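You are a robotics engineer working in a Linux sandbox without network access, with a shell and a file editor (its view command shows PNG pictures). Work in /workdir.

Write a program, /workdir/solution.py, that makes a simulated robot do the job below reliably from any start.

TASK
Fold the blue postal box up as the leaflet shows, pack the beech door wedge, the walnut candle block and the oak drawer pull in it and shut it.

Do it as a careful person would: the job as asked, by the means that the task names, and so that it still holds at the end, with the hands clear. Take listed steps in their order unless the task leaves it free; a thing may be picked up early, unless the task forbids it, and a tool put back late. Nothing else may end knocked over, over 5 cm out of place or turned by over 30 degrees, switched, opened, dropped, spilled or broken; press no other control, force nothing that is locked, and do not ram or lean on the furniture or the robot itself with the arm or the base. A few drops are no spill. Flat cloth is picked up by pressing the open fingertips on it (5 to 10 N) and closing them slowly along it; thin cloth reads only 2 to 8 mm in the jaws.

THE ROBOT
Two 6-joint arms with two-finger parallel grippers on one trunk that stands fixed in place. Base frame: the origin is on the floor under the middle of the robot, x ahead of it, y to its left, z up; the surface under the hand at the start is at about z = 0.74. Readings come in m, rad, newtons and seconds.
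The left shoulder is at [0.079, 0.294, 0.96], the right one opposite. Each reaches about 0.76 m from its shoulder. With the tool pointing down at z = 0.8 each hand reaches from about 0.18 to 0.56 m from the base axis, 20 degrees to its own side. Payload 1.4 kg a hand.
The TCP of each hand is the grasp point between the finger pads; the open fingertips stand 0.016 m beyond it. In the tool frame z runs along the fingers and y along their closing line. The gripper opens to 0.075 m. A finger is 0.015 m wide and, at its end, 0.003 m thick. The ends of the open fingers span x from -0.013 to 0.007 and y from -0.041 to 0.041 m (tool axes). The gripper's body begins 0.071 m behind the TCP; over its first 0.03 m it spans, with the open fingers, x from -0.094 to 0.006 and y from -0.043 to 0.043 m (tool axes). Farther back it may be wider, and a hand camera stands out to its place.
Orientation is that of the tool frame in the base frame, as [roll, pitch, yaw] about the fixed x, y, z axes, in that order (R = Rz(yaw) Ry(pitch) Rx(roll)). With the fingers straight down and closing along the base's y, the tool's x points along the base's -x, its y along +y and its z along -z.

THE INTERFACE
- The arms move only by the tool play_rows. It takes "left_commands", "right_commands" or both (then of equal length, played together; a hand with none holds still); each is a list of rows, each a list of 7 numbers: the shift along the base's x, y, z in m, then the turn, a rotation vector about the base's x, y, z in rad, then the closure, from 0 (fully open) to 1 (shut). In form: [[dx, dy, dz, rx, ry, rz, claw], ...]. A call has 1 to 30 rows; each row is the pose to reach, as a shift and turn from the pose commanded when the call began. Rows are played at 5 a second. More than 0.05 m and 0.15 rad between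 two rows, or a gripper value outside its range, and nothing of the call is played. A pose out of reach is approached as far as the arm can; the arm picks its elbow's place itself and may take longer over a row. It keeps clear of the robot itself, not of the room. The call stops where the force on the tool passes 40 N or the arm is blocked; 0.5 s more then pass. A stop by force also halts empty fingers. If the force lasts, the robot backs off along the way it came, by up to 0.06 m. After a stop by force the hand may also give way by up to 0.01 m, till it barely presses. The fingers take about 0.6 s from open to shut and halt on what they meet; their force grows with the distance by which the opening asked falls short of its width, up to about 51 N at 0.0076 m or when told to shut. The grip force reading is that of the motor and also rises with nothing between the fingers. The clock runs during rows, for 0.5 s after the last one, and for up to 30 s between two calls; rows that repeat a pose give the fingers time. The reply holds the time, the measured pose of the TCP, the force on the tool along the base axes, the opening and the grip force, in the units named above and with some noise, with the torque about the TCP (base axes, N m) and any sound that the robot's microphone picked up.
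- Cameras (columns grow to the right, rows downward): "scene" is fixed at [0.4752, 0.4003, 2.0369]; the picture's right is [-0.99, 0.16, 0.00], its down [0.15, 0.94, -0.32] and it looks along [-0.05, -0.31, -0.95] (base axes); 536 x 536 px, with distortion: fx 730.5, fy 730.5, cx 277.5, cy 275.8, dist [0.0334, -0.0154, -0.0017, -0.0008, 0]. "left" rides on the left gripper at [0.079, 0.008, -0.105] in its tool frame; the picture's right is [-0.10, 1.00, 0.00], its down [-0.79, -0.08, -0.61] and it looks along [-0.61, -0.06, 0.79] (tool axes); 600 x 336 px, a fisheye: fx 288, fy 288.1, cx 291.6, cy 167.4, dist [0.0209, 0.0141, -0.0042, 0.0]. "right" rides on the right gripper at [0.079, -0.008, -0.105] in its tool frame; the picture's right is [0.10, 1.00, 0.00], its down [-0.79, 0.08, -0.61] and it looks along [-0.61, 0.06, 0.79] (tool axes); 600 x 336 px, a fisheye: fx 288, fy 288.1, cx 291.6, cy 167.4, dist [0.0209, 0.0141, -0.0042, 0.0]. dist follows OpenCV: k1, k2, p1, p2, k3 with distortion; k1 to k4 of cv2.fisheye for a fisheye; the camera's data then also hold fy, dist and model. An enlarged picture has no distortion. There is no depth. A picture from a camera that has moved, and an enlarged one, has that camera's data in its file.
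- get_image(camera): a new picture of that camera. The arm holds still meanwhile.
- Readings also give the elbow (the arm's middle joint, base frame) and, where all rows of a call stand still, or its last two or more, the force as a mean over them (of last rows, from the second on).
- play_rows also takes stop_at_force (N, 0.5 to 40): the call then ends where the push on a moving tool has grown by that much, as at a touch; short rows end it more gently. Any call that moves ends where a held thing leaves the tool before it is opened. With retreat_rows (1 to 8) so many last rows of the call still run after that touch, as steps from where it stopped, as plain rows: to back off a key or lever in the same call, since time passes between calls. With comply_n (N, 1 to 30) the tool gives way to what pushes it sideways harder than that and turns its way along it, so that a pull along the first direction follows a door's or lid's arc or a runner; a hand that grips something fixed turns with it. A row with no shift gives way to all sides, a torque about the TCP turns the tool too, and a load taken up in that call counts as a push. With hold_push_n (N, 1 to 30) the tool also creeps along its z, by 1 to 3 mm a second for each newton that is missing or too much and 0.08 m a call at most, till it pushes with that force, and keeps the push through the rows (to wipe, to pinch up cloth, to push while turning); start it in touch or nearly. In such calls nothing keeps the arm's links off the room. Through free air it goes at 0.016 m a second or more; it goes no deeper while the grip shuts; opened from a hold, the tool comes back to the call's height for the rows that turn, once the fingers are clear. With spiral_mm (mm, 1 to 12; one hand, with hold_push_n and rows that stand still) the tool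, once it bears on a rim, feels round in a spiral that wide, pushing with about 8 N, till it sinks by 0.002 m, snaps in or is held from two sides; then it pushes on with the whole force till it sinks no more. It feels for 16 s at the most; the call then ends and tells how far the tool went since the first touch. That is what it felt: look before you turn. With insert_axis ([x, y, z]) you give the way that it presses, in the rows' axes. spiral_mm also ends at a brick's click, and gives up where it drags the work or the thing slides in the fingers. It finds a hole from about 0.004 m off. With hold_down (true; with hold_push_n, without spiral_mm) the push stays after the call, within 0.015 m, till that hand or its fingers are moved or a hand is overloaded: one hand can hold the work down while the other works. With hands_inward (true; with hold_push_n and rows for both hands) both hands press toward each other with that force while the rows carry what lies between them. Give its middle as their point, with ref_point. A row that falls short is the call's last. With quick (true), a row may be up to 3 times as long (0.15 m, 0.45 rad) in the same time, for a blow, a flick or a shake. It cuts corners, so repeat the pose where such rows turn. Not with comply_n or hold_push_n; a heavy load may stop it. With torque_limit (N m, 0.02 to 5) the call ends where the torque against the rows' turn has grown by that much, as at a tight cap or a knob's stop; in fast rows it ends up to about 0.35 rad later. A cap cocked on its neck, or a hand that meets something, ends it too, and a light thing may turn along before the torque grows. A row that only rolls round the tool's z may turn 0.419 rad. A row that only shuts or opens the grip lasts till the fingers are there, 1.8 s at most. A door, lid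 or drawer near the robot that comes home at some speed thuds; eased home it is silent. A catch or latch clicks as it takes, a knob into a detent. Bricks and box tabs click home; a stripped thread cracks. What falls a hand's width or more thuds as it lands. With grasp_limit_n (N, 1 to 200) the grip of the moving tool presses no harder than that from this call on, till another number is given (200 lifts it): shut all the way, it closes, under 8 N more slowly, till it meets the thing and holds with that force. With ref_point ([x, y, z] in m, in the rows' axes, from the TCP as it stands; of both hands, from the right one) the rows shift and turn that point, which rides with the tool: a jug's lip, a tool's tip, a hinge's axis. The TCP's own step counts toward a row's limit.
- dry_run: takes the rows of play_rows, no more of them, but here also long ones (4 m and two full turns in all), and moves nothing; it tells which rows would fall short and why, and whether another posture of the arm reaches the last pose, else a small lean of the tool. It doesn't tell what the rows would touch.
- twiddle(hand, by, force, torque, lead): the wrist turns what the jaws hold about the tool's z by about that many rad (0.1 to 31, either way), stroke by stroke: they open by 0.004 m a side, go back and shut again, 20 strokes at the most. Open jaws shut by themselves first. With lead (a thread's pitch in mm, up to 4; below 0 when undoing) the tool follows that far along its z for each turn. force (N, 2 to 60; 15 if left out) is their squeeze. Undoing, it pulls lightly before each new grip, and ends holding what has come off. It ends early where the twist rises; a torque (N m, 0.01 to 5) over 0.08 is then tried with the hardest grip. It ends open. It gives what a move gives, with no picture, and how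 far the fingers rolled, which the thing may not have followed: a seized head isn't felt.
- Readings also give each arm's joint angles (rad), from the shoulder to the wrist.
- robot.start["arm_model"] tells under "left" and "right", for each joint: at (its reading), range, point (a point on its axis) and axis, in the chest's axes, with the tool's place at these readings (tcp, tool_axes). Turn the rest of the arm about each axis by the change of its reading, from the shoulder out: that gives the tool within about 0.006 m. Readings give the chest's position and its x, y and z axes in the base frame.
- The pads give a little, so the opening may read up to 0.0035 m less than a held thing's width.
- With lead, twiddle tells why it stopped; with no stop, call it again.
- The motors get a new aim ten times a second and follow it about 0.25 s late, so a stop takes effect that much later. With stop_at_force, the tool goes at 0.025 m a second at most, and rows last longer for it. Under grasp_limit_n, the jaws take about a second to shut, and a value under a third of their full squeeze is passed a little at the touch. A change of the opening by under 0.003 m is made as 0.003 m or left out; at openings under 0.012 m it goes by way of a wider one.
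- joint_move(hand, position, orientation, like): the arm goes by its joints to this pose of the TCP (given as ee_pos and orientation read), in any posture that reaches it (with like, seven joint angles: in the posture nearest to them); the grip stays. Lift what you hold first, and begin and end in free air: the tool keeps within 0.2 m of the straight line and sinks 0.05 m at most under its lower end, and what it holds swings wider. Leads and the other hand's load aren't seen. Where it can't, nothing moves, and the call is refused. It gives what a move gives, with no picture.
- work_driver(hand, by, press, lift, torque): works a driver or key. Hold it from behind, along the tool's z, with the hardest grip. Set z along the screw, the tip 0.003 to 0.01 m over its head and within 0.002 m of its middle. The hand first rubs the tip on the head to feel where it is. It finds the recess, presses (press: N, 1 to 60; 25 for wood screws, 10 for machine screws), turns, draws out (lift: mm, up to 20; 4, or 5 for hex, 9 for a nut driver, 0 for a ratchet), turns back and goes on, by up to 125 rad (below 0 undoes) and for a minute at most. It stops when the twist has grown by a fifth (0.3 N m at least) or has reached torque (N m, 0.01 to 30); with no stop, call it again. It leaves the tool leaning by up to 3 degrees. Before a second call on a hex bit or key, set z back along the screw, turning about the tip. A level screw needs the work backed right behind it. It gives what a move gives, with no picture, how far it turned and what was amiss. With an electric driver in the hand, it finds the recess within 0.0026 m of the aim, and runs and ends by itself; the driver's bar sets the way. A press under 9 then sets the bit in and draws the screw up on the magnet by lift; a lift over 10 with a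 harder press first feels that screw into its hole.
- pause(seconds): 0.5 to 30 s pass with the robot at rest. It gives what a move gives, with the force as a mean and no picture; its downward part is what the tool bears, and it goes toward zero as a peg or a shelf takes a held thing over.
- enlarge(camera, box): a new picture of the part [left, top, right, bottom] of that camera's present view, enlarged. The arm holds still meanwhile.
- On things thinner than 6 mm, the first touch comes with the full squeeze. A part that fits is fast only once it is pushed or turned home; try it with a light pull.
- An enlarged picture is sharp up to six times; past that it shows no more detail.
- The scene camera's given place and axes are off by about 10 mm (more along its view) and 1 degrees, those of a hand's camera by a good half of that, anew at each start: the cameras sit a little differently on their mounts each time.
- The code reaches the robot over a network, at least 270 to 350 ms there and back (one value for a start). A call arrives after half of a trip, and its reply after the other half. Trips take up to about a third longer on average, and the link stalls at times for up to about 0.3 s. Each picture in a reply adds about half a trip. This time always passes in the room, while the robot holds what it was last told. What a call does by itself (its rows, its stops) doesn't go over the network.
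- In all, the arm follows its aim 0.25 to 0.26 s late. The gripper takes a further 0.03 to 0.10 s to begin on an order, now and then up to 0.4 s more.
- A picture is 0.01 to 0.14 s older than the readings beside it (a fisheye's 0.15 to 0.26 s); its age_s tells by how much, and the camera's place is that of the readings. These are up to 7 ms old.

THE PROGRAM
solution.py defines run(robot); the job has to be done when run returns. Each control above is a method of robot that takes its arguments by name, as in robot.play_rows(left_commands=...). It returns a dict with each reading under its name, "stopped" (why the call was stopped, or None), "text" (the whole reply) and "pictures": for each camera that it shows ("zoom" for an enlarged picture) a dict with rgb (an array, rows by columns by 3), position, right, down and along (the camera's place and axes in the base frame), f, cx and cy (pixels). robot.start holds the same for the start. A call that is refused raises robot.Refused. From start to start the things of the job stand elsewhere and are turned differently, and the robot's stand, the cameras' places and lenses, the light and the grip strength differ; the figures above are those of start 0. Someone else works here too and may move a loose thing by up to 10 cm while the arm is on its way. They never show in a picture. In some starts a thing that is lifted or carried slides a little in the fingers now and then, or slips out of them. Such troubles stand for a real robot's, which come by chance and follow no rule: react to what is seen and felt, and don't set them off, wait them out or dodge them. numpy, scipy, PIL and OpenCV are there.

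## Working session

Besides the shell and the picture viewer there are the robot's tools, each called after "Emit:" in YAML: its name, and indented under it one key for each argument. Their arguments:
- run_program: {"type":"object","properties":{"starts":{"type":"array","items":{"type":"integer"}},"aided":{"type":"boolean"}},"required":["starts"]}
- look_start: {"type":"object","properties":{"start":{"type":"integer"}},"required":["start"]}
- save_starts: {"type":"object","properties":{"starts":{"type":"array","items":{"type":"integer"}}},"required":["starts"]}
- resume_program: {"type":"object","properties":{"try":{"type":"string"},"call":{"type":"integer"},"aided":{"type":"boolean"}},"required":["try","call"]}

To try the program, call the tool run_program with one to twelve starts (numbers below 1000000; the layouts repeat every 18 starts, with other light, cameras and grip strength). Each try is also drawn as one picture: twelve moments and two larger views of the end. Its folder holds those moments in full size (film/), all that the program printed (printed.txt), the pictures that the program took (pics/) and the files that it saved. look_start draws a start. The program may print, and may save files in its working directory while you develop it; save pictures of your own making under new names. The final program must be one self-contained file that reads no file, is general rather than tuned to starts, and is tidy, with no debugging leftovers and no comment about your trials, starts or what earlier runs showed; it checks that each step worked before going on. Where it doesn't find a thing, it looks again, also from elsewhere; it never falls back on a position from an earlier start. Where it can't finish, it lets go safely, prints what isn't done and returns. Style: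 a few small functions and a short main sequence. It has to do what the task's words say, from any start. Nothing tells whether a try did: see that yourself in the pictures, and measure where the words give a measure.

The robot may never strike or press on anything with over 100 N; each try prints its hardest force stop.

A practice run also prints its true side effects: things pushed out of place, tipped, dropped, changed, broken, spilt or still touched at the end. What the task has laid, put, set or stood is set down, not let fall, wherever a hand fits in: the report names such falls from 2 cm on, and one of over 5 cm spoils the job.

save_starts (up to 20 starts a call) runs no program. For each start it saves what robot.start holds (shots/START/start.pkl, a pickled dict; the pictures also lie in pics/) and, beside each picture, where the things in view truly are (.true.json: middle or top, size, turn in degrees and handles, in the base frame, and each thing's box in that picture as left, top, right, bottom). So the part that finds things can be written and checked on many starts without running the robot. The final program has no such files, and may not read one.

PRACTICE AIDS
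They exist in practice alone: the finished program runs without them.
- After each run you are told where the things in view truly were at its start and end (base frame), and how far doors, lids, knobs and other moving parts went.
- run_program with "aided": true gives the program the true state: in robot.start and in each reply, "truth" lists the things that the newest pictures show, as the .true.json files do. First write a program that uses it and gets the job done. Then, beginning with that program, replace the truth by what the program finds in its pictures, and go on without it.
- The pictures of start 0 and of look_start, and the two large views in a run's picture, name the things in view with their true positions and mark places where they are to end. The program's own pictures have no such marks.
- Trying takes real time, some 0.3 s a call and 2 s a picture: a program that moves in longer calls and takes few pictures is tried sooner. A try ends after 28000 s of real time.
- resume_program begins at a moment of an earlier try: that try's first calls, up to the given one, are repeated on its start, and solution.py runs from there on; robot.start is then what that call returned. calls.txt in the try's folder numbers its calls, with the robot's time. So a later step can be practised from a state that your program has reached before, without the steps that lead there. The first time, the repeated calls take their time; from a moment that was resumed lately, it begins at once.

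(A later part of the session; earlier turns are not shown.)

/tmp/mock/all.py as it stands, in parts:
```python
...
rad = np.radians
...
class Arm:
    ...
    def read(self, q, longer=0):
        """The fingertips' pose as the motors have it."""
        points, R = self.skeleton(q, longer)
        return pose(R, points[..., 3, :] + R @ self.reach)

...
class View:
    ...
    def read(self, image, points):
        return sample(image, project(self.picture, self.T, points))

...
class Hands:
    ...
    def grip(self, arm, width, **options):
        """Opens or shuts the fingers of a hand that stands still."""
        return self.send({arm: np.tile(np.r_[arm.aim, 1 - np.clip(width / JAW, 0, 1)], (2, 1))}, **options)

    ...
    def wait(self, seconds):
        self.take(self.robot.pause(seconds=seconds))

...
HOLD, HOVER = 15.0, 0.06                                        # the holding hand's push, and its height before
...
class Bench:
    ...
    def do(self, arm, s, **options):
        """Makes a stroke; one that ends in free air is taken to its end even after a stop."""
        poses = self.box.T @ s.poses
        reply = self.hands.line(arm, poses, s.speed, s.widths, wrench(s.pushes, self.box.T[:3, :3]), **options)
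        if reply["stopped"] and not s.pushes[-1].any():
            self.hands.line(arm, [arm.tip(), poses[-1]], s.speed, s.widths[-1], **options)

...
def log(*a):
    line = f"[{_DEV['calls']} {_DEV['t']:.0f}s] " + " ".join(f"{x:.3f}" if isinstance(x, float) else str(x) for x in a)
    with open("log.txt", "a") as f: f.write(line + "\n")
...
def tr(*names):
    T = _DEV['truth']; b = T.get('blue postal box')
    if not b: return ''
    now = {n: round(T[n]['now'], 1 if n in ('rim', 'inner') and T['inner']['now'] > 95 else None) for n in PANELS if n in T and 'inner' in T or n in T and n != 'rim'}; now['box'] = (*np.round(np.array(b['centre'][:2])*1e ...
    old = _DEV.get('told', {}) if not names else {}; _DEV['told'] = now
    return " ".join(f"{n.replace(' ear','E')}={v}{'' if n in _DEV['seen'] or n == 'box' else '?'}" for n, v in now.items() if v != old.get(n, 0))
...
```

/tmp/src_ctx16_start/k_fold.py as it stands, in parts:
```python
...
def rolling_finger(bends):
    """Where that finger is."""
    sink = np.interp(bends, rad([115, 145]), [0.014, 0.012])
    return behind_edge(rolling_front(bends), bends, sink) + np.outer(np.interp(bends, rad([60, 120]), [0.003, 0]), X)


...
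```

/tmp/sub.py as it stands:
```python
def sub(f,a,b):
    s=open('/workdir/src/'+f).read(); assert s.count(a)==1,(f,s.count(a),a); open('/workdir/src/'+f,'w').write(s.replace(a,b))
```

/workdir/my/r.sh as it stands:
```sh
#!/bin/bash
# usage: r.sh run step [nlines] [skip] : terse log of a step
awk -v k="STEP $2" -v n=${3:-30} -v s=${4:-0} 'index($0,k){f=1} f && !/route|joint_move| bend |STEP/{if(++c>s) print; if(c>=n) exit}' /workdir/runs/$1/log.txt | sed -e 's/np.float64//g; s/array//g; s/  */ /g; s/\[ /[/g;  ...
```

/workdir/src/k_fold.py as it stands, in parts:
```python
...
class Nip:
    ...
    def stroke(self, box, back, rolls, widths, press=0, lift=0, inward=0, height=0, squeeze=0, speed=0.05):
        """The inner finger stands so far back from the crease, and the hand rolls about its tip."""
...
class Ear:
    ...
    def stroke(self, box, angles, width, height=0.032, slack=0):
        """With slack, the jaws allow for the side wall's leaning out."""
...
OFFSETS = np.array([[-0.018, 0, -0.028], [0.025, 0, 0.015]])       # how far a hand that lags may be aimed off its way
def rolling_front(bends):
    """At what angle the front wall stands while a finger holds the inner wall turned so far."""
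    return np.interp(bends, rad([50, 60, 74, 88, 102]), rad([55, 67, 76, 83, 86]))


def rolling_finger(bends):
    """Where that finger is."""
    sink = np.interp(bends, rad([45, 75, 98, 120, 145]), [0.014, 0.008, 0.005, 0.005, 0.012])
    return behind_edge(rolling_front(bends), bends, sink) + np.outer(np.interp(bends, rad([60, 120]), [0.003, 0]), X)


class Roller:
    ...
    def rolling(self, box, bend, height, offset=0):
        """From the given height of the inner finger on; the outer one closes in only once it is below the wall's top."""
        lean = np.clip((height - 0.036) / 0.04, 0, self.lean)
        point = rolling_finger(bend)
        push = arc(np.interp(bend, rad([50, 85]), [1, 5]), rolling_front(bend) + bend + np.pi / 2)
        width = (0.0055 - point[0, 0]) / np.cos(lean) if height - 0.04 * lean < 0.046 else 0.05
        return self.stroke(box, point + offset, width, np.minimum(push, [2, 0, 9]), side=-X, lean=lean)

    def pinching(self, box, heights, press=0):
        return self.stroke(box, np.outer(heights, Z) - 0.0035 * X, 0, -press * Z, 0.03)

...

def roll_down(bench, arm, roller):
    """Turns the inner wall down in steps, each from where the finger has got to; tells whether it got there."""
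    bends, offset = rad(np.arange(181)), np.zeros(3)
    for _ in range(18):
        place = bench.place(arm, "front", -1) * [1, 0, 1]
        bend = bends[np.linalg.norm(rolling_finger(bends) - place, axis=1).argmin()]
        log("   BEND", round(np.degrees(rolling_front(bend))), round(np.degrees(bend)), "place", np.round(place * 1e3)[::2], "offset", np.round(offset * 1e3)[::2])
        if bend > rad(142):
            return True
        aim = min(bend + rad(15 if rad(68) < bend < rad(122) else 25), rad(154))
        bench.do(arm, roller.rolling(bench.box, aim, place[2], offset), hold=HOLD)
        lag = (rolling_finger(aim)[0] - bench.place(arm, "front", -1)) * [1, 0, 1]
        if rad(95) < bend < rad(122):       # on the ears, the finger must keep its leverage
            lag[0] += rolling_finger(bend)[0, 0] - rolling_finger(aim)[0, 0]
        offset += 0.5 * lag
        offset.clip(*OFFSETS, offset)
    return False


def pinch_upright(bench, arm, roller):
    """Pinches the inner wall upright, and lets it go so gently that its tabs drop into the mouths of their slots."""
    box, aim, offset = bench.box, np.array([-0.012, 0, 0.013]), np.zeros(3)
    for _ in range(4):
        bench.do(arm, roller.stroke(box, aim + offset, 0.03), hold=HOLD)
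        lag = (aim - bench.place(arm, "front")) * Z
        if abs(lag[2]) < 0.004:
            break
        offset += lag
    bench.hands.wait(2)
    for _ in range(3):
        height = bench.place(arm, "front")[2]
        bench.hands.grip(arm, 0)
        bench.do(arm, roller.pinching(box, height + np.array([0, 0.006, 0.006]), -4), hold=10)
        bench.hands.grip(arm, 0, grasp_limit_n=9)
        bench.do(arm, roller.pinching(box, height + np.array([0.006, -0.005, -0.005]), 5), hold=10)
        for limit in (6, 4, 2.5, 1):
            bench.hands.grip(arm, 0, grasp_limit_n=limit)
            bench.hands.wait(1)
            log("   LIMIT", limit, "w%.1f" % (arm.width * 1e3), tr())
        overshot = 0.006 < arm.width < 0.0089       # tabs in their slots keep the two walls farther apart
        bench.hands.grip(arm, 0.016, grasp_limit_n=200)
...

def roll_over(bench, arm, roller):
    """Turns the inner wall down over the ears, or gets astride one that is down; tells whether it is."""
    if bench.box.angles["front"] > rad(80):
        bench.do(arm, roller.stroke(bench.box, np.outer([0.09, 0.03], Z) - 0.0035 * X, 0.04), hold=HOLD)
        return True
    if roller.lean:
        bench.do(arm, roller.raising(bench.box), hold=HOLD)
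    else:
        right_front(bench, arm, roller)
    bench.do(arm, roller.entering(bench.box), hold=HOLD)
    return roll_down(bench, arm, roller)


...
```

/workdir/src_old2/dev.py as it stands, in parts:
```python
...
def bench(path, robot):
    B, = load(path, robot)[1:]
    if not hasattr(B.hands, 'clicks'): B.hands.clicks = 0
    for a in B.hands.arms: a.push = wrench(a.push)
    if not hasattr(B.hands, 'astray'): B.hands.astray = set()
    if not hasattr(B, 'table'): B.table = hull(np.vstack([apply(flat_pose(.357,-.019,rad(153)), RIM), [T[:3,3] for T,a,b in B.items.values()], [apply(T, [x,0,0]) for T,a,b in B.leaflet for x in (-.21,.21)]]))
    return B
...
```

Emit:
resume_program:
  try: "076_start22"
  call: 281
  aided: true

```text
start 22: the program ran to its end; ended at 775 s after 45 calls; force stops 0; side effects: none; picture: runs/082_start22/film.png
truly, at the start (base frame, m): blue postal box middle [0.365, 0.216, 0.741], turned -168.0 degrees; beech door wedge middle [0.561, 0.518, 0.754], turned -9.0 degrees; blue postal box inside top [0.365, 0.215, 0.743], turned -168.0 degrees; walnut candle block middle [0.432, 0.48, 0.754], turned -143.0 degrees; oak drawer pull middle [0.32, 0.482, 0.754], turned -32.0 degrees; blue postal box right lid wing middle [0.311, -0.013, 0.741], turned to 0.0 degrees (shut 90.0, open 0.0); blue postal box right back ear middle [0.278, 0.088, 0.741], turned to 0.0 degrees (shut 90.0, open 0.0); blue postal box lid middle [0.41, 0.012, 0.741], turned to 0.0 degrees (shut 90.0, open 0.0); blue postal box back wall middle [0.388, 0.112, 0.741], turned to -0.0 degrees (shut 90.0, open 0.0); blue postal box right side middle [0.255, 0.193, 0.741], turned to -0.0 degrees (shut 90.0, open 0.0); blue postal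 box lid flap middle [0.43, -0.083, 0.741], turned to 0.0 degrees (shut 90.0, open 0.0); blue postal box inner wall middle [0.33, 0.377, 0.741], turned to -0.0 degrees (shut 90.0, open 0.0); blue postal box left lid wing middle [0.51, 0.031, 0.741], turned to 0.0 degrees (shut 90.0, open 0.0); blue postal box right front ear middle [0.233, 0.298, 0.741], turned to -0.0 degrees (shut 90.0, open 0.0); blue postal box left back ear middle [0.497, 0.136, 0.741], turned to 0.0 degrees (shut 90.0, open 0.0); blue postal box wall top middle [0.336, 0.349, 0.741], turned to -0.0 degrees (shut 90.0, open 0.0)
truly, at the end (base frame, m): blue postal box middle [0.401, 0.02, 0.742], turned -176.0 degrees; beech door wedge middle [0.561, 0.518, 0.754], turned -9.0 degrees; blue postal box inside top [0.401, 0.018, 0.743], turned -176.0 degrees; walnut candle block middle [0.432, 0.48, 0.754], turned -143.0 degrees; oak drawer pull middle [0.32, 0.482, 0.754], turned -32.0 degrees; blue postal box inner wall middle [0.395, 0.108, 0.797], turned to 62.9 degrees (shut 90.0, open 0.0); blue postal box wall top middle [0.393, 0.132, 0.785], turned to 45.3 degrees (shut 90.0, open 0.0); blue postal box back wall middle [0.409, -0.087, 0.742], turned to -0.0 degrees (shut 90.0, open 0.0); blue postal box front wall middle [0.394, 0.117, 0.762], turned to 52.3 degrees (shut 90.0, open 0.0); blue postal box right back ear middle [0.343, -0.062, 0.772], turned to 91.9 degrees (shut 90.0, open 0.0); blue postal box left back ear middle [0.468, -0.053, 0.771], turned to 91.9 degrees (shut 90.0, open 0.0); blue postal box left front ear middle [0.456, 0.104, 0.771], turned to 87.2 degrees (shut 90.0, open 0.0); blue postal box right front ear middle [0.333, 0.095, 0.772], turned to 86.7 degrees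 (shut 90.0, open 0.0); blue postal box lid middle [0.416, -0.189, 0.741], turned to 0.0 degrees (shut 90.0, open 0.0); blue postal box left side middle [0.491, 0.026, 0.767], turned to 82.4 degrees (shut 90.0, open 0.0); blue postal box right side middle [0.31, 0.013, 0.767], turned to 78.2 degrees (shut 90.0, open 0.0)
truly, parts that move: blue postal box right lid wing turns from 90 (shut) to 0 (open) degrees: 0 at the start, 0 to 0.1 on the way, 0.1 at the end; blue postal box right back ear turns from 90 (shut) to 0 (open) degrees: 0 at the start, 0 to 91.9 on the way, 91.9 at the end; blue postal box lid turns from 90 (shut) to 0 (open) degrees: 0 at the start, -0.2 to 0.4 on the way, 0 at the end; blue postal box back wall turns from 90 (shut) to 0 (open) degrees: -0 at the start, -0 to 4.1 on the way, -0 at the end; blue postal box right side turns from 90 (shut) to 0 (open) degrees: -0 at the start, -0 to 92 on the way, 78.2 at the end; blue postal box lid flap turns from 90 (shut) to 0 (open) degrees: 0 at the start, 0 to 0 on the way, 0 at the end; blue postal box inner wall turns from 90 (shut) to 0 (open) degrees: -0 at the start, -0 to 108.9 on the way, 62.9 at the end; blue postal box left lid wing turns from 90 (shut) to 0 (open) degrees: 0 at the start, 0 to 0.3 on the way, 0.3 at the end
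```

```bash
cd /workdir; d=$(ls -d runs/* | sort -V | tail -1); echo $d; my/r.sh $(basename $d) 4 70 8 150
```

```text
runs/082_start22
[293] BEND 55 33 place [38. 85.] offset [1. -1.]
[294] at [-2 -110 86] off [-2 3 0] F [6 -6 0] w52 front=67 rim=45 inner=3
[294] BEND 66 59 place [3. 85.] offset [2. -1.]
[295] at [-1 -74 66] off [-1 0 -3] F [4 -7 3] w52 front=90 rim=61 inner=7 side+=78 fE+=106 side-=82 fE-=100
[295] BEND 82 85 place [-33. 64.] offset [1. 1.]
[296] at [-1 -69 60] off [-1 -5 4] F [5 -6 9] w52 front=92 inner=14 side+=80 fE+=112 side-=83 fE-=104
[296] BEND 84 93 place [-38. 58.] offset [-2. -1.]
[297] at [-2 -68 56] off [-2 -7 9] F [-2 -3 13] w52 rim=62 inner=20 side+=82 fE+=113 side-=84
[297] BEND 85 97 place [-39. 54.] offset [-4. -5.]
[298] at [-1 -68 51] off [-1 -10 12] F [1 -5 14] w52 rim=59 inner=32 side+=84 fE+=114
[298] BEND 86 104 place [-39. 49.] offset [-6. -8.]
[299] at [-1 -68 49] off [-1 -10 18] F [1 -4 17] w52 rim=60 side+=85 side-=85
[299] BEND 86 107 place [-39. 47.] offset [-9. -13.]
[300] at [-1 -68 47] off [-1 -11 23] F [1 -6 20] w52 front=91 inner=34 side+=86
[300] BEND 86 110 place [-39. 45.] offset [-11. -18.]
[301] at [-1 -66 45] off [-1 -13 27] F [3 -6 20] w46 inner=38 side+=88 side-=86 fE-=103
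[301] BEND 86 113 place [-38. 43.] offset [-14. -22.]
[302] at [-1 -65 41] off [-1 -14 30] F [3 -8 20] w42 rim=57 inner=49 side+=90 fE+=113 side-=87 fE-=102
[302] BEND 86 122 place [-38. 39.] offset [-17. -26.]
[303] at [-1 -63 34] off [-1 -9 34] F [-1 1 26] w33 rim=51 inner=68 side+=92 fE+=107 side-=88 fE-=100
[303] BEND 86 131 place [-35. 32.] offset [-13. -28.]
[304] at [2 -71 -1] off [2 -11 4] F [-2 3 12] w29 front=88 rim=84 inner=77 side+=89 fE+=90 side-=89 fE-=90
[304] BEND 86 167 place [-25. -3.] offset [-12. -16.]
[305] at [2 -68 10] off [2 1 -4] F [-5 5 -4] w29 rim=81 inner=75 back=2 box=(401, 19, -176.0, 2)
[306] at [3 -69 12] off [3 0 -6] F [0 2 -6] w29 back=3 box=(401, 19, -176.0, 3)
[309] at [2 -78 13] off [2 0 -6] F [1 3 -8] w9 front=90 rim=72.3 inner=107.9 back=2 side+=88 side-=88 box=(401, 20, -176.0, 2)
[311] at [3 -79 1] off [3 -1 -7] F [4 -1 6] w9 back=0 box=(401, 20, -176)
[313] LIMIT 6 w9.4 rim=72.4 inner=107.8
[315] LIMIT 4 w9.4 inner=107.7
[317] LIMIT 2.500 w9.4 
[319] LIMIT 1 w9.4 rim=72.5
[321] at [-3 -83 92] off [-3 -1 0] F [-1 0 -3] w70 front=52 rim=45 inner=63 fE+=87 fE-=87
[323] look 0.58 1.9s moved 1 err -0.3 0.4 -0.2 fE+:+5 fE-:-3 | 
[326] look 0.64 0.1s moved 0 err 0.2 0.1 -0.1 fE+:+5 fE-:-3 | side+=78 side-=82
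[326] PRINT the inner wall's tabs don't click home
[326] FAILED rolling the inner wall in
```

```bash
cd /workdir; python3 - <<'E'
s=open('src/k_fold.py').read()
s=s.replace("sink = np.interp(bends, rad([45, 75, 98, 120, 145]), [0.014, 0.008, 0.005, 0.005, 0.012])", "sink = np.interp(bends, rad([115, 145]), [0.014, 0.012])")
a=s.index('def roll_down'); b=s.index('def roll_over')
s=s[:a]+'''def roll_down(bench, arm, roller):
    """Turns the inner wall down in steps, each from where the finger has got to; tells whether it got there.

    Where it jams on the ears, rocking the hand works them back toward the front wall."""
    bends, offset, bend = rad(np.arange(181)), np.zeros(3), 0
    for _ in range(22):
        place = bench.place(arm, "front", -1) * [1, 0, 1]
        before, bend = bend, bends[np.linalg.norm(rolling_finger(bends) - place, axis=1).argmin()]
        log("   BEND", round(np.degrees(rolling_front(bend))), round(np.degrees(bend)), "place", np.round(place * 1e3)[::2], "offset", np.round(offset * 1e3)[::2])
        if bend > rad(142):
            return True
        aim = min(bend + rad(15 if rad(68) < bend < rad(115) else 25), rad(154))
        jammed = rad(104) < bend < before + rad(6)
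        for aside in offset * Z + np.outer([0.027, -0.014], X) if jammed else [offset]:
            bench.do(arm, roller.rolling(bench.box, aim, place[2], aside), hold=HOLD)
        offset += 0.5 * (rolling_finger(aim)[0] - bench.place(arm, "front", -1)) * (Z if jammed else X + Z)
        offset.clip(*OFFSETS, offset)
    return False


def get_astride(bench, arm, roller):
    """Brings the fingertips low on both walls, but well off the floor; gives by how much they must be aimed higher."""
    aim, offset = np.array([-0.012, 0, 0.012]), np.zeros(3)
    if bench.place(arm, "front")[2] < 0.008:       # the box comes up with the fingers for some way before they slip
        bench.do(arm, roller.stroke(bench.box, aim + 0.024 * Z, 0.03, 4 * Z), hold=HOLD)
    for _ in range(3):
        bench.do(arm, roller.stroke(bench.box, aim + offset, 0.03, -3 * Z), hold=HOLD)
        if bench.place(arm, "front")[2] < aim[2] + 0.007:
            break
        offset += (aim - bench.place(arm, "front")) * Z
    return offset[2]


def pinch_upright(bench, arm, roller):
    """Pinches the inner wall upright, and lets it go so gently that its tabs drop into the mouths of their slots."""
    for _ in range(3):
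        offset = get_astride(bench, arm, roller)
        bench.hands.wait(2)
        bench.hands.grip(arm, 0)
        bench.do(arm, roller.pinching(bench.box, offset + np.array([0.012, 0.018, 0.018]), -4), hold=10)
        bench.hands.grip(arm, 0, grasp_limit_n=9)
        bench.do(arm, roller.pinching(bench.box, offset + np.array([0.018, 0.007, 0.007]), 5), hold=10)
        for limit in (6, 4, 2.5, 1):
            bench.hands.grip(arm, 0, grasp_limit_n=limit)
            bench.hands.wait(1)
            log("   LIMIT", limit, "w%.1f" % (arm.width * 1e3), tr())
        overshot = 0.006 < arm.width < 0.0089       # tabs in their slots keep the two walls farther apart
        bench.hands.grip(arm, 0.016, grasp_limit_n=200)
        if not overshot:
            return


'''+s[b:]
open('src/k_fold.py','w').write(s)
E
./b.sh 'auto(robot, last=4)' my/one.py
```

```text
(no output)
```

Emit:
resume_program:
  try: "076_start22"
  call: 281
  aided: true

```text
start 22: the program ran to its end; ended at 793 s after 52 calls; force stops 0; side effects: none; picture: runs/083_start22/film.png
truly, at the start (base frame, m): blue postal box middle [0.365, 0.216, 0.741], turned -168.0 degrees; beech door wedge middle [0.561, 0.518, 0.754], turned -9.0 degrees; blue postal box inside top [0.365, 0.215, 0.743], turned -168.0 degrees; walnut candle block middle [0.432, 0.48, 0.754], turned -143.0 degrees; oak drawer pull middle [0.32, 0.482, 0.754], turned -32.0 degrees; blue postal box right lid wing middle [0.311, -0.013, 0.741], turned to 0.0 degrees (shut 90.0, open 0.0); blue postal box right back ear middle [0.278, 0.088, 0.741], turned to 0.0 degrees (shut 90.0, open 0.0); blue postal box lid middle [0.41, 0.012, 0.741], turned to 0.0 degrees (shut 90.0, open 0.0);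 blue postal box back wall middle [0.388, 0.112, 0.741], turned to -0.0 degrees (shut 90.0, open 0.0); blue postal box right side middle [0.255, 0.193, 0.741], turned to -0.0 degrees (shut 90.0, open 0.0); blue postal box lid flap middle [0.43, -0.083, 0.741], turned to 0.0 degrees (shut 90.0, open 0.0); blue postal box inner wall middle [0.33, 0.377, 0.741], turned to -0.0 degrees (shut 90.0, open 0.0); blue postal box left lid wing middle [0.51, 0.031, 0.741], turned to 0.0 degrees (shut 90.0, open 0.0); blue postal box right front ear middle [0.233, 0.298, 0.741], turned to -0.0 degrees (shut 90.0, open 0.0); blue postal box left back ear middle [0.497, 0.136, 0.741], turned to 0.0 degrees (shut 90.0, open 0.0); blue postal box wall top middle [0.336, 0.349, 0.741], turned to -0.0 degrees (shut 90.0, open 0.0)
truly, at the end (base frame, m): blue postal box middle [0.401, 0.02, 0.742], turned -176.0 degrees; beech door wedge middle [0.561, 0.518, 0.754], turned -9.0 degrees; blue postal box inside top [0.401, 0.018, 0.743], turned -176.0 degrees; walnut candle block middle [0.432, 0.48, 0.754], turned -143.0 degrees; oak drawer pull middle [0.32, 0.482, 0.754], turned -32.0 degrees; blue postal box wall top middle [0.395, 0.098, 0.793], turned to 80.5 degrees (shut 90.0, open 0.0); blue postal box inner wall middle [0.395, 0.095, 0.768], turned to 98.6 degrees (shut 90.0, open 0.0); blue postal box front wall middle [0.395, 0.102, 0.767], turned to 89.5 degrees (shut 90.0, open 0.0); blue postal box back wall middle [0.409, -0.087, 0.742], turned to -0.0 degrees (shut 90.0, open 0.0); blue postal box right back ear middle [0.348, -0.061, 0.768], turned to 91.9 degrees (shut 90.0, open 0.0); blue postal box left back ear middle [0.465, -0.053, 0.768], turned to 91.9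 degrees (shut 90.0, open 0.0); blue postal box right front ear middle [0.337, 0.094, 0.768], turned to 89.6 degrees (shut 90.0, open 0.0); blue postal box lid middle [0.416, -0.189, 0.741], turned to 0.0 degrees (shut 90.0, open 0.0); blue postal box left side middle [0.488, 0.026, 0.767], turned to 88.7 degrees (shut 90.0, open 0.0); blue postal box right side middle [0.314, 0.014, 0.767], turned to 88.7 degrees (shut 90.0, open 0.0); blue postal box right lid wing middle [0.315, -0.199, 0.742], turned to 0.1 degrees (shut 90.0, open 0.0)
truly, parts that move: blue postal box right lid wing turns from 90 (shut) to 0 (open) degrees: 0 at the start, 0 to 0.1 on the way, 0.1 at the end; blue postal box right back ear turns from 90 (shut) to 0 (open) degrees: 0 at the start, 0 to 91.9 on the way, 91.9 at the end; blue postal box lid turns from 90 (shut) to 0 (open) degrees: 0 at the start, -0.2 to 0.2 on the way, 0 at the end; blue postal box back wall turns from 90 (shut) to 0 (open) degrees: -0 at the start, -0 to 13.8 on the way, -0 at the end; blue postal box right side turns from 90 (shut) to 0 (open) degrees: -0 at the start, -0 to 92 on the way, 88.7 at the end; blue postal box lid flap turns from 90 (shut) to 0 (open) degrees: 0 at the start, 0 to 0 on the way, 0 at the end; blue postal box inner wall turns from 90 (shut) to 0 (open) degrees: -0 at the start, -0 to 109.9 on the way, 98.6 at the end; blue postal box left lid wing turns from 90 (shut) to 0 (open) degrees: 0 at the start, 0 to 0.3 on the way, 0.3 at the end
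```

```bash
cd /workdir; d=$(ls -d runs/* | sort -V | tail -1); echo $d; my/r.sh $(basename $d) 4 90 12 150 | grep -v BEND
```

```text
runs/083_start22
[295] at [-1 -74 58] off [-1 0 2] F [5 -4 8] w52 front=91 rim=68 inner=10 side+=81 fE+=113 side-=84 fE-=104
[296] at [-1 -73 54] off [-1 0 7] F [-2 0 11] w52 rim=70 inner=13 side+=83 fE+=115 side-=85 fE-=105
[297] at [-1 -72 50] off [-1 0 9] F [2 -3 12] w52 inner=19 side+=86 fE+=116 side-=86
[298] at [-2 -73 47] off [-2 -1 13] F [1 -1 14] w52 rim=73 inner=20 side+=88 fE+=117 side-=87
[299] at [-2 -78 44] off [-2 16 16] F [-1 6 8] w39 front=81 rim=88 side+=92 fE+=105 side-=90 fE-=90
[300] at [-1 -73 45] off [-1 -20 17] F [3 -7 14] w38 fE+=104
[301] at [-2 -74 44] off [-2 -3 29] F [-3 3 15] w35 fE-=91
[302] at [-2 -76 41] off [-2 22 35] F [-2 7 17] w33 rim=89 fE-=90
[303] at [-1 -71 42] off [-1 -15 36] F [2 -7 22] w33 rim=87 inner=22 fE+=103
[304] at [-3 -76 40] off [-3 22 43] F [1 4 20] w32 fE+=102
[305] at [-2 -72 41] off [-2 -14 44] F [2 -8 26] w32 rim=85 inner=26
[306] at [-3 -76 39] off [-3 23 44] F [0 4 21] w31 rim=84 inner=27 fE+=101
[307] at [-1 -71 40] off [-1 -13 44] F [2 -8 25] w31 front=82 rim=81 inner=33 fE+=100
[308] at [-2 -76 38] off [-2 23 43] F [0 4 22] w30 rim=80 inner=34 fE+=99
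[309] at [-2 -72 38] off [-2 -13 43] F [3 -8 25] w29 front=83 rim=74 inner=46 fE+=97 side-=89
[310] at [-2 -77 36] off [-2 23 41] F [0 5 18] w28 rim=73 inner=50 fE+=95
[311] at [4 -69 0] off [4 -10 5] F [5 -5 7] w29 front=89 rim=96 inner=61 side+=90 fE+=90 side-=90
[312] at [2 -65 42] off [2 5 4] F [1 3 -5] w28 back=14 box=(401, 17, -176.0, 14)
[313] at [2 -70 12] off [2 0 -1] F [2 0 6] w28 inner=58 back=0 box=(401, 19, -176)
[316] at [1 -79 18] off [1 -1 -1] F [-2 4 -7] w9 front=90 rim=70.3 inner=109.8 back=1 side+=88 side-=88 box=(401, 20, -176.0, 1)
[318] at [1 -79 11] off [1 -1 2] F [1 1 10] w9 rim=72.6 inner=107.6 back=0 box=(401, 20, -176)
[320] LIMIT 6 w9.4 rim=76.6 inner=103.7 side+=89 side-=89
[322] LIMIT 4 w9.4 rim=78.6 inner=101.7
[324] LIMIT 2.500 w9.4 rim=79.9 inner=100.5
[325] TEXT ['heard: click, click']
[326] LIMIT 1 w9.4 rim=80.2 inner=100.2
[328] at [0 -81 92] off [0 0 0] F [1 1 -3] w70 rim=80.5 inner=98.6
[330] look 0.46 2.0s moved 4 err -2.1 -1.9 -0.9 | 
[333] look 0.53 0.1s moved 1 err -3.4 -1.6 -0.9 side-:+5 | 
[333] CHECKPOINT 4 call 333 real 138 front=90 rim=80.5 inner=98.6 side+=89 bE+=92 fE+=90 side-=89 bE-=92 fE-=90 box=(401, 20, -176)
```

```bash
cd /workdir; PYTHONPATH=my python3 - <<'E'
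from sub import sub
sub('k_fold.py', "jammed = rad(104) < bend < before + rad(6)", "jammed = rad(104) < bend < before + rad(6) and offset[2] < -0.012")
sub('k_fold.py', "np.outer([0.027, -0.014], X)", "np.outer([0.022, -0.014], X)")
sub('n_main.py', "tries=5", "tries=7")
sub('dev.py', "> 520:", "> 750:")
E
./b.sh 'auto(robot)'; cp -r src /tmp/src_084
```

```text
(no output)
```

Emit:
run_program:
  starts: [39,42,46,47,48,49,50,52,53,55,56,58]
  aided: true

```text
start 39: the program ran to its end; ended at 1168 s after 531 calls; force stops 1, the hardest at 40 N; side effects: none; picture: runs/084_start39/film.png
truly, at the start (base frame, m): blue postal box middle [0.441, -0.014, 0.741], turned 124.0 degrees; beech door wedge middle [0.748, 0.218, 0.754], turned 150.0 degrees; blue postal box inside top [0.44, -0.015, 0.743], turned 124.0 degrees; walnut candle block middle [0.643, 0.159, 0.754], turned 165.0 degrees; oak drawer pull middle [0.536, 0.213, 0.754], turned -47.0 degrees; blue postal box right lid wing middle [0.208, -0.048, 0.741], turned to 0.0 degrees (shut 90.0, open 0.0); blue postal box lid middle [0.268, -0.131, 0.741], turned to 0.0 degrees (shut 90.0, open 0.0); blue postal box right back ear middle [0.29, 0.019, 0.741], turned to 0.0 degrees (shut 90.0, open 0.0); blue postal box back wall middle [0.352, -0.074, 0.741], turned to -0.0 degrees (shut 90.0, open 0.0); blue postal box lid flap middle [0.187, -0.185, 0.741], turned to 0.0 degrees (shut 90.0, open 0.0); blue postal box left lid wing middle [0.322, -0.217, 0.741], turned to 0.0 degrees (shut 90.0, open 0.0); blue postal box right side middle [0.378, 0.079, 0.741], turned to 0.0 degrees (shut 90.0, open 0.0); blue postal box left back ear middle [0.415, -0.167, 0.741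], turned to 0.0 degrees (shut 90.0, open 0.0); blue postal box left side middle [0.504, -0.107, 0.741], turned to 0.0 degrees (shut 90.0, open 0.0); blue postal box front wall middle [0.53, 0.046, 0.741], turned to -0.0 degrees (shut 90.0, open 0.0); blue postal box right front ear middle [0.468, 0.139, 0.741], turned to -0.0 degrees (shut 90.0, open 0.0)
truly, at the end (base frame, m): blue postal box middle [0.439, 0.002, 0.741], turned -177.0 degrees; blue postal box inside top [0.439, 0.0, 0.743], turned -177.0 degrees
truly, parts that move: blue postal box right lid wing turns from 90 (shut) to 0 (open) degrees: 0 at the start, 0 to 156.5 on the way, 92.7 at the end; blue postal box lid turns from 90 (shut) to 0 (open) degrees: 0 at the start, -0.3 to 94.8 on the way, 94.8 at the end; blue postal box right back ear turns from 90 (shut) to 0 (open) degrees: 0 at the start, -10 to 157.5 on the way, 89.5 at the end; blue postal box back wall turns from 90 (shut) to 0 (open) degrees: -0 at the start, -0.5 to 90.5 on the way, 87.7 at the end; blue postal box lid flap turns from 90 (shut) to 0 (open) degrees: 0 at the start, 0 to 116 on the way, 84.9 at the end; blue postal box left lid wing turns from 90 (shut) to 0 (open) degrees: 0 at the start, 0 to 156.2 on the way, 92.3 at the end; blue postal box right side turns from 90 (shut) to 0 (open) degrees: 0 at the start, 0 to 139.4 on the way, 89.9 at the end; blue postal box left back ear turns from 90 (shut) to 0 (open) degrees: 0 at the start, -5.3 to 143.2 on the way, 89.5 at the end

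start 42: the program ran to its end; ended at 1465 s after 661 calls; force stops 2, the hardest at 40 N; side effects: none; picture: runs/084_start42/film.png
truly, at the start (base frame, m): blue postal box middle [0.357, -0.019, 0.741], turned 153.0 degrees; beech door wedge middle [0.608, 0.043, 0.754], turned 100.0 degrees; blue postal box inside top [0.356, -0.02, 0.743], turned 153.0 degrees; walnut candle block middle [0.675, -0.045, 0.754], turned 155.0 degrees; oak drawer pull middle [0.562, 0.226, 0.754], turned 47.0 degrees; blue postal box right front ear middle [0.305, 0.128, 0.741], turned to -0.0 degrees (shut 90.0, open 0.0); blue postal box front wall middle [0.405, 0.077, 0.741], turned to -0.0 degrees (shut 90.0, open 0.0); blue postal box wall top middle [0.418, 0.103, 0.741], turned to -0.0 degrees (shut 90.0, open 0.0); blue postal box right side middle [0.256, 0.032, 0.741], turned to 0.0 degrees (shut 90.0, open 0.0); blue postal box inner wall middle [0.431, 0.128, 0.741], turned to -0.0 degrees (shut 90.0, open 0.0); blue postal box back wall middle [0.308, -0.115, 0.741], turned to -0.0 degrees (shut 90.0, open 0.0); blue postal box right back ear middle [0.209, -0.064, 0.741], turned to 0.0 degrees (shut 90.0, open 0.0); blue postal box lid middle [0.262, -0.206, 0.741], turned to 0.0 degrees (shut 90.0, open 0.0); blue postal box right lid wing middle [0.17, -0.163, 0.741], turned to 0.0 degrees (shut 90.0, open 0.0); blue postal box left back ear middle [0.409, -0.165, 0.741], turned to 0.0 degrees (shut 90.0, open 0.0); blue postal box left front ear middle [0.505, 0.027, 0.741], turned to -0.0 degrees (shut 90.0, open 0.0)
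truly, at the end (base frame, m): blue postal box middle [0.405, 0.036, 0.741], turned 175.0 degrees; blue postal box inside top [0.405, 0.035, 0.743], turned 175.0 degrees; box leaflet middle [0.547, -0.325, 0.873], turned -130.0 degrees; blue postal box right front ear middle [0.355, 0.12, 0.767], turned to 89.6 degrees (shut 90.0, open 0.0); blue postal box wall top middle [0.412, 0.114, 0.793], turned to 80.9 degrees (shut 90.0, open 0.0)
truly, parts that move: blue postal box right front ear turns from 90 (shut) to 0 (open) degrees: -0 at the start, -7.6 to 157.7 on the way, 89.6 at the end; blue postal box front wall turns from 90 (shut) to 0 (open) degrees: -0 at the start, -0.1 to 91.4 on the way, 89.5 at the end; blue postal box wall top turns from 90 (shut) to 0 (open) degrees: -0 at the start, -0.1 to 92.9 on the way, 80.9 at the end; blue postal box right side turns from 90 (shut) to 0 (open) degrees: 0 at the start, 0 to 138.3 on the way, 90.3 at the end; blue postal box inner wall turns from 90 (shut) to 0 (open) degrees: -0 at the start, -0 to 113.8 on the way, 98.2 at the end; blue postal box back wall turns from 90 (shut) to 0 (open) degrees: -0 at the start, -6 to 90.5 on the way, 87.7 at the end; blue postal box right back ear turns from 90 (shut) to 0 (open) degrees: 0 at the start, -7.6 to 157.3 on the way, 89.5 at the end; blue postal box lid turns from 90 (shut) to 0 (open) degrees: 0 at the start, -0.2 to 94.8 on the way, 94.8 at the end

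start 46: the program ran to its end; ended at 1101 s after 482 calls; force stops 2, the hardest at 40 N; side effects: none; picture: runs/084_start46/film.png
truly, at the start (base frame, m): blue postal box middle [0.39, -0.125, 0.741], turned 150.0 degrees; beech door wedge middle [0.502, 0.155, 0.754], turned 41.0 degrees; blue postal box inside top [0.389, -0.126, 0.743], turned 150.0 degrees; walnut candle block middle [0.701, 0.004, 0.754], turned 159.0 degrees; oak drawer pull middle [0.554, 0.083, 0.754], turned -35.0 degrees; blue postal box right front ear middle [0.346, 0.024, 0.741], turned to -0.0 degrees (shut 90.0, open 0.0); blue postal box right side middle [0.293, -0.069, 0.741], turned to 0.0 degrees (shut 90.0, open 0.0); blue postal box right back ear middle [0.24, -0.161, 0.741], turned to 0.0 degrees (shut 90.0, open 0.0); blue postal box back wall middle [0.336, -0.218, 0.741], turned to -0.0 degrees (shut 90.0, open 0.0); blue postal box inner wall middle [0.472, 0.018, 0.741], turned to -0.0 degrees (shut 90.0, open 0.0); blue postal box wall top middle [0.458, -0.007, 0.741], turned to -0.0 degrees (shut 90.0, open 0.0); blue postal box right lid wing middle [0.196, -0.258, 0.741], turned to 0.0 degrees (shut 90.0, open 0.0); blue postal box front wall middle [0.443, -0.032, 0.741], turned to -0.0 degrees (shut 90.0, open 0.0); blue postal box lid middle [0.286, -0.306, 0.741], turned to 0.0 degrees (shut 90.0, open 0.0); blue postal box left side middle [0.487, -0.181, 0.741], turned to 0.0 degrees (shut 90.0, open 0.0); blue postal box left back ear middle [0.434, -0.273, 0.741], turned to 0.0 degrees (shut 90.0, open 0.0)
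truly, at the end (base frame, m): blue postal box middle [0.36, -0.153, 0.741], turned 170.0 degrees; blue postal box inside top [0.359, -0.155, 0.743], turned 170.0 degrees; blue postal box right back ear middle [0.289, -0.22, 0.767], turned to 89.5 degrees (shut 90.0, open 0.0); blue postal box back wall middle [0.345, -0.234, 0.767], turned to 87.7 degrees (shut 90.0, open 0.0); blue postal box left back ear middle [0.403, -0.24, 0.767], turned to 89.5 degrees (shut 90.0, open 0.0); blue postal box lid middle [0.358, -0.16, 0.789], turned to 94.8 degrees (shut 90.0, open 0.0); blue postal box right lid wing middle [0.279, -0.144, 0.769], turned to 91.9 degrees (shut 90.0, open 0.0); blue postal box right side middle [0.274, -0.138, 0.767], turned to 89.7 degrees (shut 90.0, open 0.0); blue postal box left lid wing middle [0.438, -0.171, 0.769], turned to 93.8 degrees (shut 90.0, open 0.0); blue postal box left side middle [0.445, -0.168, 0.767], turned to 89.7 degrees (shut 90.0, open 0.0); box leaflet middle [0.65, -0.372, 0.873], turned -150.0 degrees
truly, parts that move: blue postal box right front ear turns from 90 (shut) to 0 (open) degrees: -0 at the start, -2.8 to 158 on the way, 89.6 at the end; blue postal box right side turns from 90 (shut) to 0 (open) degrees: 0 at the start, 0 to 135.8 on the way, 89.7 at the end; blue postal box right back ear turns from 90 (shut) to 0 (open) degrees: 0 at the start, -2.7 to 153.3 on the way, 89.5 at the end; blue postal box back wall turns from 90 (shut) to 0 (open) degrees: -0 at the start, -1.1 to 90.5 on the way, 87.7 at the end; blue postal box inner wall turns from 90 (shut) to 0 (open) degrees: -0 at the start, -0 to 108.9 on the way, 98.4 at the end; blue postal box wall top turns from 90 (shut) to 0 (open) degrees: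 -0 at the start, -0.2 to 97 on the way, 80.7 at the end; blue postal box right lid wing turns from 90 (shut) to 0 (open) degrees: 0 at the start, 0 to 158 on the way, 91.9 at the end; blue postal box front wall turns from 90 (shut) to 0 (open) degrees: -0 at the start, -0.6 to 91.4 on the way, 89.5 at the end

start 47: the program ran to its end; ended at 2006 s after 918 calls; force stops 0; side effects: none; picture: runs/084_start47/film.png
truly, at the start (base frame, m): blue postal box middle [0.445, -0.078, 0.741], turned 125.0 degrees; beech door wedge middle [0.728, 0.017, 0.754], turned 66.0 degrees; blue postal box inside top [0.444, -0.079, 0.743], turned 125.0 degrees; walnut candle block middle [0.68, 0.112, 0.754], turned 52.0 degrees; oak drawer pull middle [0.784, 0.237, 0.754], turned 160.0 degrees; blue postal box back wall middle [0.357, -0.139, 0.741], turned to -0.0 degrees (shut 90.0, open 0.0); blue postal box right back ear middle [0.294, -0.046, 0.741], turned to 0.0 degrees (shut 90.0, open 0.0); blue postal box lid middle [0.273, -0.197, 0.741], turned to 0.0 degrees (shut 90.0, open 0.0); blue postal box right lid wing middle [0.213, -0.115, 0.741], turned to 0.0 degrees (shut 90.0, open 0.0); blue postal box right side middle [0.382, 0.015, 0.741], turned to 0.0 degrees (shut 90.0, open 0.0); blue postal box left back ear middle [0.421, -0.231, 0.741], turned to 0.0 degrees (shut 90.0, open 0.0); blue postal box left lid wing middle [0.328, -0.282, 0.741], turned to 0.0 degrees (shut 90.0, open 0.0); blue postal box lid flap middle [0.193, -0.252, 0.741], turned to 0.0 degrees (shut 90.0, open 0.0); blue postal box left side middle [0.509, -0.17, 0.741], turned to 0.0 degrees (shut 90.0, open 0.0); blue postal box right front ear middle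 [0.47, 0.075, 0.741], turned to -0.0 degrees (shut 90.0, open 0.0); blue postal box front wall middle [0.534, -0.017, 0.741], turned to -0.0 degrees (shut 90.0, open 0.0)
truly, at the end (base frame, m): blue postal box middle [0.415, -0.167, 0.741], turned 159.0 degrees; beech door wedge middle [0.464, -0.162, 0.757], turned 69.0 degrees; blue postal box inside top [0.414, -0.169, 0.743], turned 159.0 degrees; walnut candle block middle [0.398, -0.178, 0.757], turned -113.0 degrees; oak drawer pull middle [0.362, -0.128, 0.754], turned -115.0 degrees; blue postal box lid flap middle [0.361, -0.312, 0.942], turned to 48.7 degrees (shut 90.0, open 0.0); blue postal box lid middle [0.365, -0.299, 0.851], turned to 24.8 degrees (shut 90.0, open 0.0); blue postal box right lid wing middle [0.295, -0.254, 0.861], turned to 89.8 degrees (shut 90.0, open 0.0); blue postal box left lid wing middle [0.447, -0.311, 0.861], turned to 94.9 degrees (shut 90.0, open 0.0); blue postal box back wall middle [0.38, -0.26, 0.76], turned to 46.8 degrees (shut 90.0, open 0.0); blue postal box right back ear middle [0.333, -0.22, 0.767], turned to 90.5 degrees (shut 90.0, open 0.0); blue postal box left back ear middle [0.441, -0.263, 0.767], turned to 86.6 degrees (shut 90.0, open 0.0); blue postal box right side middle [0.334, -0.137, 0.767], turned to 89.7 degrees (shut 90.0, open 0.0); blue postal box left side middle [0.496, -0.198, 0.767], turned to 89.7 degrees (shut 90.0, open 0.0)
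truly, parts that move: blue postal box back wall turns from 90 (shut) to 0 (open) degrees: -0 at the start, -1.3 to 90.5 on the way, 46.8 at the end; blue postal box right back ear turns from 90 (shut) to 0 (open) degrees: 0 at the start, -11.1 to 157.3 on the way, 90.5 at the end; blue postal box lid turns from 90 (shut) to 0 (open) degrees: 0 at the start, -0.5 to 57.2 on the way, 24.8 at the end; blue postal box right lid wing turns from 90 (shut) to 0 (open) degrees: 0 at the start, 0 to 153.7 on the way, 89.8 at the end; blue postal box right side turns from 90 (shut) to 0 (open) degrees: 0 at the start, 0 to 140 on the way, 89.7 at the end; blue postal box left back ear turns from 90 (shut) to 0 (open) degrees: 0 at the start, -2.7 to 143.4 on the way, 86.6 at the end; blue postal box left lid wing turns from 90 (shut) to 0 (open) degrees: 0 at the start, 0 to 160.5 on the way, 94.9 at the end; blue postal box lid flap turns from 90 (shut) to 0 (open) degrees: 0 at the start, 0 to 98.6 on the way, 48.7 at the end

start 48: the program ran to its end; ended at 1378 s after 630 calls; force stops 0; side effects: none; picture: runs/084_start48/film.png
truly, at the start (base frame, m): blue postal box middle [0.518, -0.247, 0.741], turned 163.0 degrees; beech door wedge middle [0.759, -0.153, 0.754], turned 9.0 degrees; blue postal box inside top [0.518, -0.249, 0.743], turned 163.0 degrees; walnut candle block middle [0.694, -0.04, 0.754], turned -117.0 degrees; oak drawer pull middle [0.542, 0.056, 0.754], turned -92.0 degrees; blue postal box right back ear middle [0.379, -0.316, 0.741], turned to 0.0 degrees (shut 90.0, open 0.0); blue postal box right side middle [0.411, -0.214, 0.741], turned to 0.0 degrees (shut 90.0, open 0.0); blue postal box right lid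 wing middle [0.358, -0.42, 0.741], turned to 0.0 degrees (shut 90.0, open 0.0); blue postal box back wall middle [0.486, -0.35, 0.741], turned to -0.0 degrees (shut 90.0, open 0.0); blue postal box lid middle [0.456, -0.447, 0.741], turned to 0.0 degrees (shut 90.0, open 0.0); blue postal box right front ear middle [0.443, -0.111, 0.741], turned to -0.0 degrees (shut 90.0, open 0.0); blue postal box front wall middle [0.55, -0.145, 0.741], turned to -0.0 degrees (shut 90.0, open 0.0); blue postal box lid flap middle [0.427, -0.54, 0.741], turned to 0.0 degrees (shut 90.0, open 0.0); blue postal box left back ear middle [0.593, -0.383, 0.741], turned to 0.0 degrees (shut 90.0, open 0.0); blue postal box left lid wing middle [0.552, -0.48, 0.741], turned to 0.0 degrees (shut 90.0, open 0.0); blue postal box left side middle [0.625, -0.281, 0.741], turned to 0.0 degrees (shut 90.0, open 0.0)
truly, at the end (base frame, m): blue postal box middle [0.46, -0.132, 0.741], turned 179.0 degrees; blue postal box inside top [0.46, -0.133, 0.743], turned 179.0 degrees; blue postal box right back ear middle [0.401, -0.209, 0.767], turned to 89.5 degrees (shut 90.0, open 0.0); blue postal box back wall middle [0.459, -0.214, 0.767], turned to 87.7 degrees (shut 90.0, open 0.0); blue postal box right lid wing middle [0.379, -0.135, 0.769], turned to 92.3 degrees (shut 90.0, open 0.0); blue postal box right side middle [0.373, -0.13, 0.767], turned to 89.8 degrees (shut 90.0, open 0.0); blue postal box left back ear middle [0.517, -0.211, 0.767], turned to 89.5 degrees (shut 90.0, open 0.0); blue postal box lid middle [0.46, -0.139, 0.789], turned to 94.8 degrees (shut 90.0, open 0.0)
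truly, parts that move: blue postal box right back ear turns from 90 (shut) to 0 (open) degrees: 0 at the start, -4.8 to 157.6 on the way, 89.5 at the end; blue postal box right side turns from 90 (shut) to 0 (open) degrees: 0 at the start, 0 to 136.9 on the way, 89.8 at the end; blue postal box right lid wing turns from 90 (shut) to 0 (open) degrees: 0 at the start, 0 to 155.8 on the way, 92.3 at the end; blue postal box back wall turns from 90 (shut) to 0 (open) degrees: -0 at the start, -0.9 to 90.5 on the way, 87.7 at the end; blue postal box lid turns from 90 (shut) to 0 (open) degrees: 0 at the start, -0.4 to 94.8 on the way, 94.8 at the end; blue postal box right front ear turns from 90 (shut) to 0 (open) degrees: -0 at the start, -4.9 to 156.5 on the way, 89.6 at the end; blue postal box front wall turns from 90 (shut) to 0 (open) degrees: -0 at the start, -1.1 to 91.5 on the way, 89.5 at the end; blue postal box lid flap turns from 90 (shut) to 0 (open) degrees: 0 at the start, 0 to 124.9 on the way, 85 at the end

start 49: the program ran to its end; ended at 1702 s after 777 calls; force stops 3, the hardest at 40 N; side effects: none; picture: runs/084_start49/film.png
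truly, at the start (base frame, m): blue postal box middle [0.347, -0.127, 0.741], turned 121.0 degrees; beech door wedge middle [0.519, 0.201, 0.754], turned 113.0 degrees; blue postal box inside top [0.345, -0.128, 0.743], turned 121.0 degrees; walnut candle block middle [0.481, 0.086, 0.754], turned -85.0 degrees; oak drawer pull middle [0.661, 0.005, 0.754], turned -148.0 degrees; blue postal box left side middle [0.404, -0.224, 0.741], turned to 0.0 degrees (shut 90.0, open 0.0); blue postal box back wall middle [0.254, -0.182, 0.741], turned to -0.0 degrees (shut 90.0, open 0.0); blue postal box left back ear middle [0.312, -0.278, 0.741], turned to 0.0 degrees (shut 90.0, open 0.0); blue postal box front wall middle [0.439, -0.072, 0.741], turned to -0.0 degrees (shut 90.0, open 0.0); blue postal box left front ear middle [0.496, -0.169, 0.741], turned to -0.0 degrees (shut 90.0, open 0.0); blue postal box right front ear middle [0.382, 0.024, 0.741], turned to -0.0 degrees (shut 90.0, open 0.0); blue postal box right side middle [0.29, -0.03, 0.741], turned to 0.0 degrees (shut 90.0, open 0.0); blue postal box wall top middle [0.464, -0.058, 0.741], turned to -0.0 degrees (shut 90.0, open 0.0); blue postal box right back ear middle [0.198, -0.085, 0.741], turned to 0.0 degrees (shut 90.0, open 0.0); blue postal box lid middle [0.167, -0.233, 0.741], turned to 0.0 degrees (shut 90.0, open 0.0); blue postal box left lid wing middle [0.216, -0.323, 0.741], turned to 0.0 degrees (shut 90.0, open 0.0)
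truly, at the end (base frame, m): blue postal box middle [0.391, 0.026, 0.741], turned -178.0 degrees; box leaflet middle [0.619, -0.311, 0.873], turned -151.0 degrees; blue postal box wall top middle [0.389, 0.105, 0.793], turned to 80.7 degrees (shut 90.0, open 0.0)
truly, parts that move: blue postal box left side turns from 90 (shut) to 0 (open) degrees: 0 at the start, 0 to 138.9 on the way, 89.7 at the end; blue postal box back wall turns from 90 (shut) to 0 (open) degrees: -0 at the start, -2.3 to 90.6 on the way, 87.7 at the end; blue postal box left back ear turns from 90 (shut) to 0 (open) degrees: 0 at the start, -8.8 to 142.3 on the way, 89.5 at the end; blue postal box front wall turns from 90 (shut) to 0 (open) degrees: -0 at the start, -0.5 to 91.3 on the way, 89.5 at the end; blue postal box left front ear turns from 90 (shut) to 0 (open) degrees: -0 at the start, -8.9 to 156.3 on the way, 89.6 at the end; blue postal box right front ear turns from 90 (shut) to 0 (open) degrees: -0 at the start, -9.1 to 157.2 on the way, 89.6 at the end; blue postal box right side turns from 90 (shut) to 0 (open) degrees: 0 at the start, 0 to 139 on the way, 89.8 at the end; blue postal box wall top turns from 90 (shut) to 0 (open) degrees: -0 at the start, -0.3 to 98.9 on the way, 80.7 at the end

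start 50: the program ran to its end; ended at 1401 s after 616 calls; force stops 1, the hardest at 40 N; side effects: none; picture: runs/084_start50/film.png
truly, at the start (base frame, m): blue postal box middle [0.352, -0.131, 0.741], turned 130.0 degrees; beech door wedge middle [0.511, 0.159, 0.754], turned -44.0 degrees; blue postal box inside top [0.35, -0.132, 0.743], turned 130.0 degrees; walnut candle block middle [0.419, 0.092, 0.754], turned -6.0 degrees; oak drawer pull middle [0.583, -0.023, 0.754], turned 82.0 degrees; blue postal box back wall middle [0.269, -0.2, 0.741], turned to -0.0 degrees (shut 90.0, open 0.0); blue postal box right side middle [0.28, -0.045, 0.741], turned to 0.0 degrees (shut 90.0, open 0.0); blue postal box right back ear middle [0.198, -0.114, 0.741], turned to 0.0 degrees (shut 90.0, open 0.0); blue postal box left side middle [0.424, -0.217, 0.741], turned to 0.0 degrees (shut 90.0, open 0.0); blue postal box front wall middle [0.434, -0.063, 0.741], turned to -0.0 degrees (shut 90.0, open 0.0); blue postal box left back ear middle [0.342, -0.286, 0.741], turned to 0.0 degrees (shut 90.0, open 0.0); blue postal box right front ear middle [0.363, 0.024, 0.741], turned to -0.0 degrees (shut 90.0, open 0.0); blue postal box lid middle [0.191, -0.265, 0.741], turned to 0.0 degrees (shut 90.0, open 0.0); blue postal box wall top middle [0.456, -0.044, 0.741], turned to -0.0 degrees (shut 90.0, open 0.0); blue postal box right lid wing middle [0.123, -0.189, 0.741], turned to 0.0 degrees (shut 90.0, open 0.0); blue postal box left front ear middle [0.506, -0.149, 0.741], turned to -0.0 degrees (shut 90.0, open 0.0)
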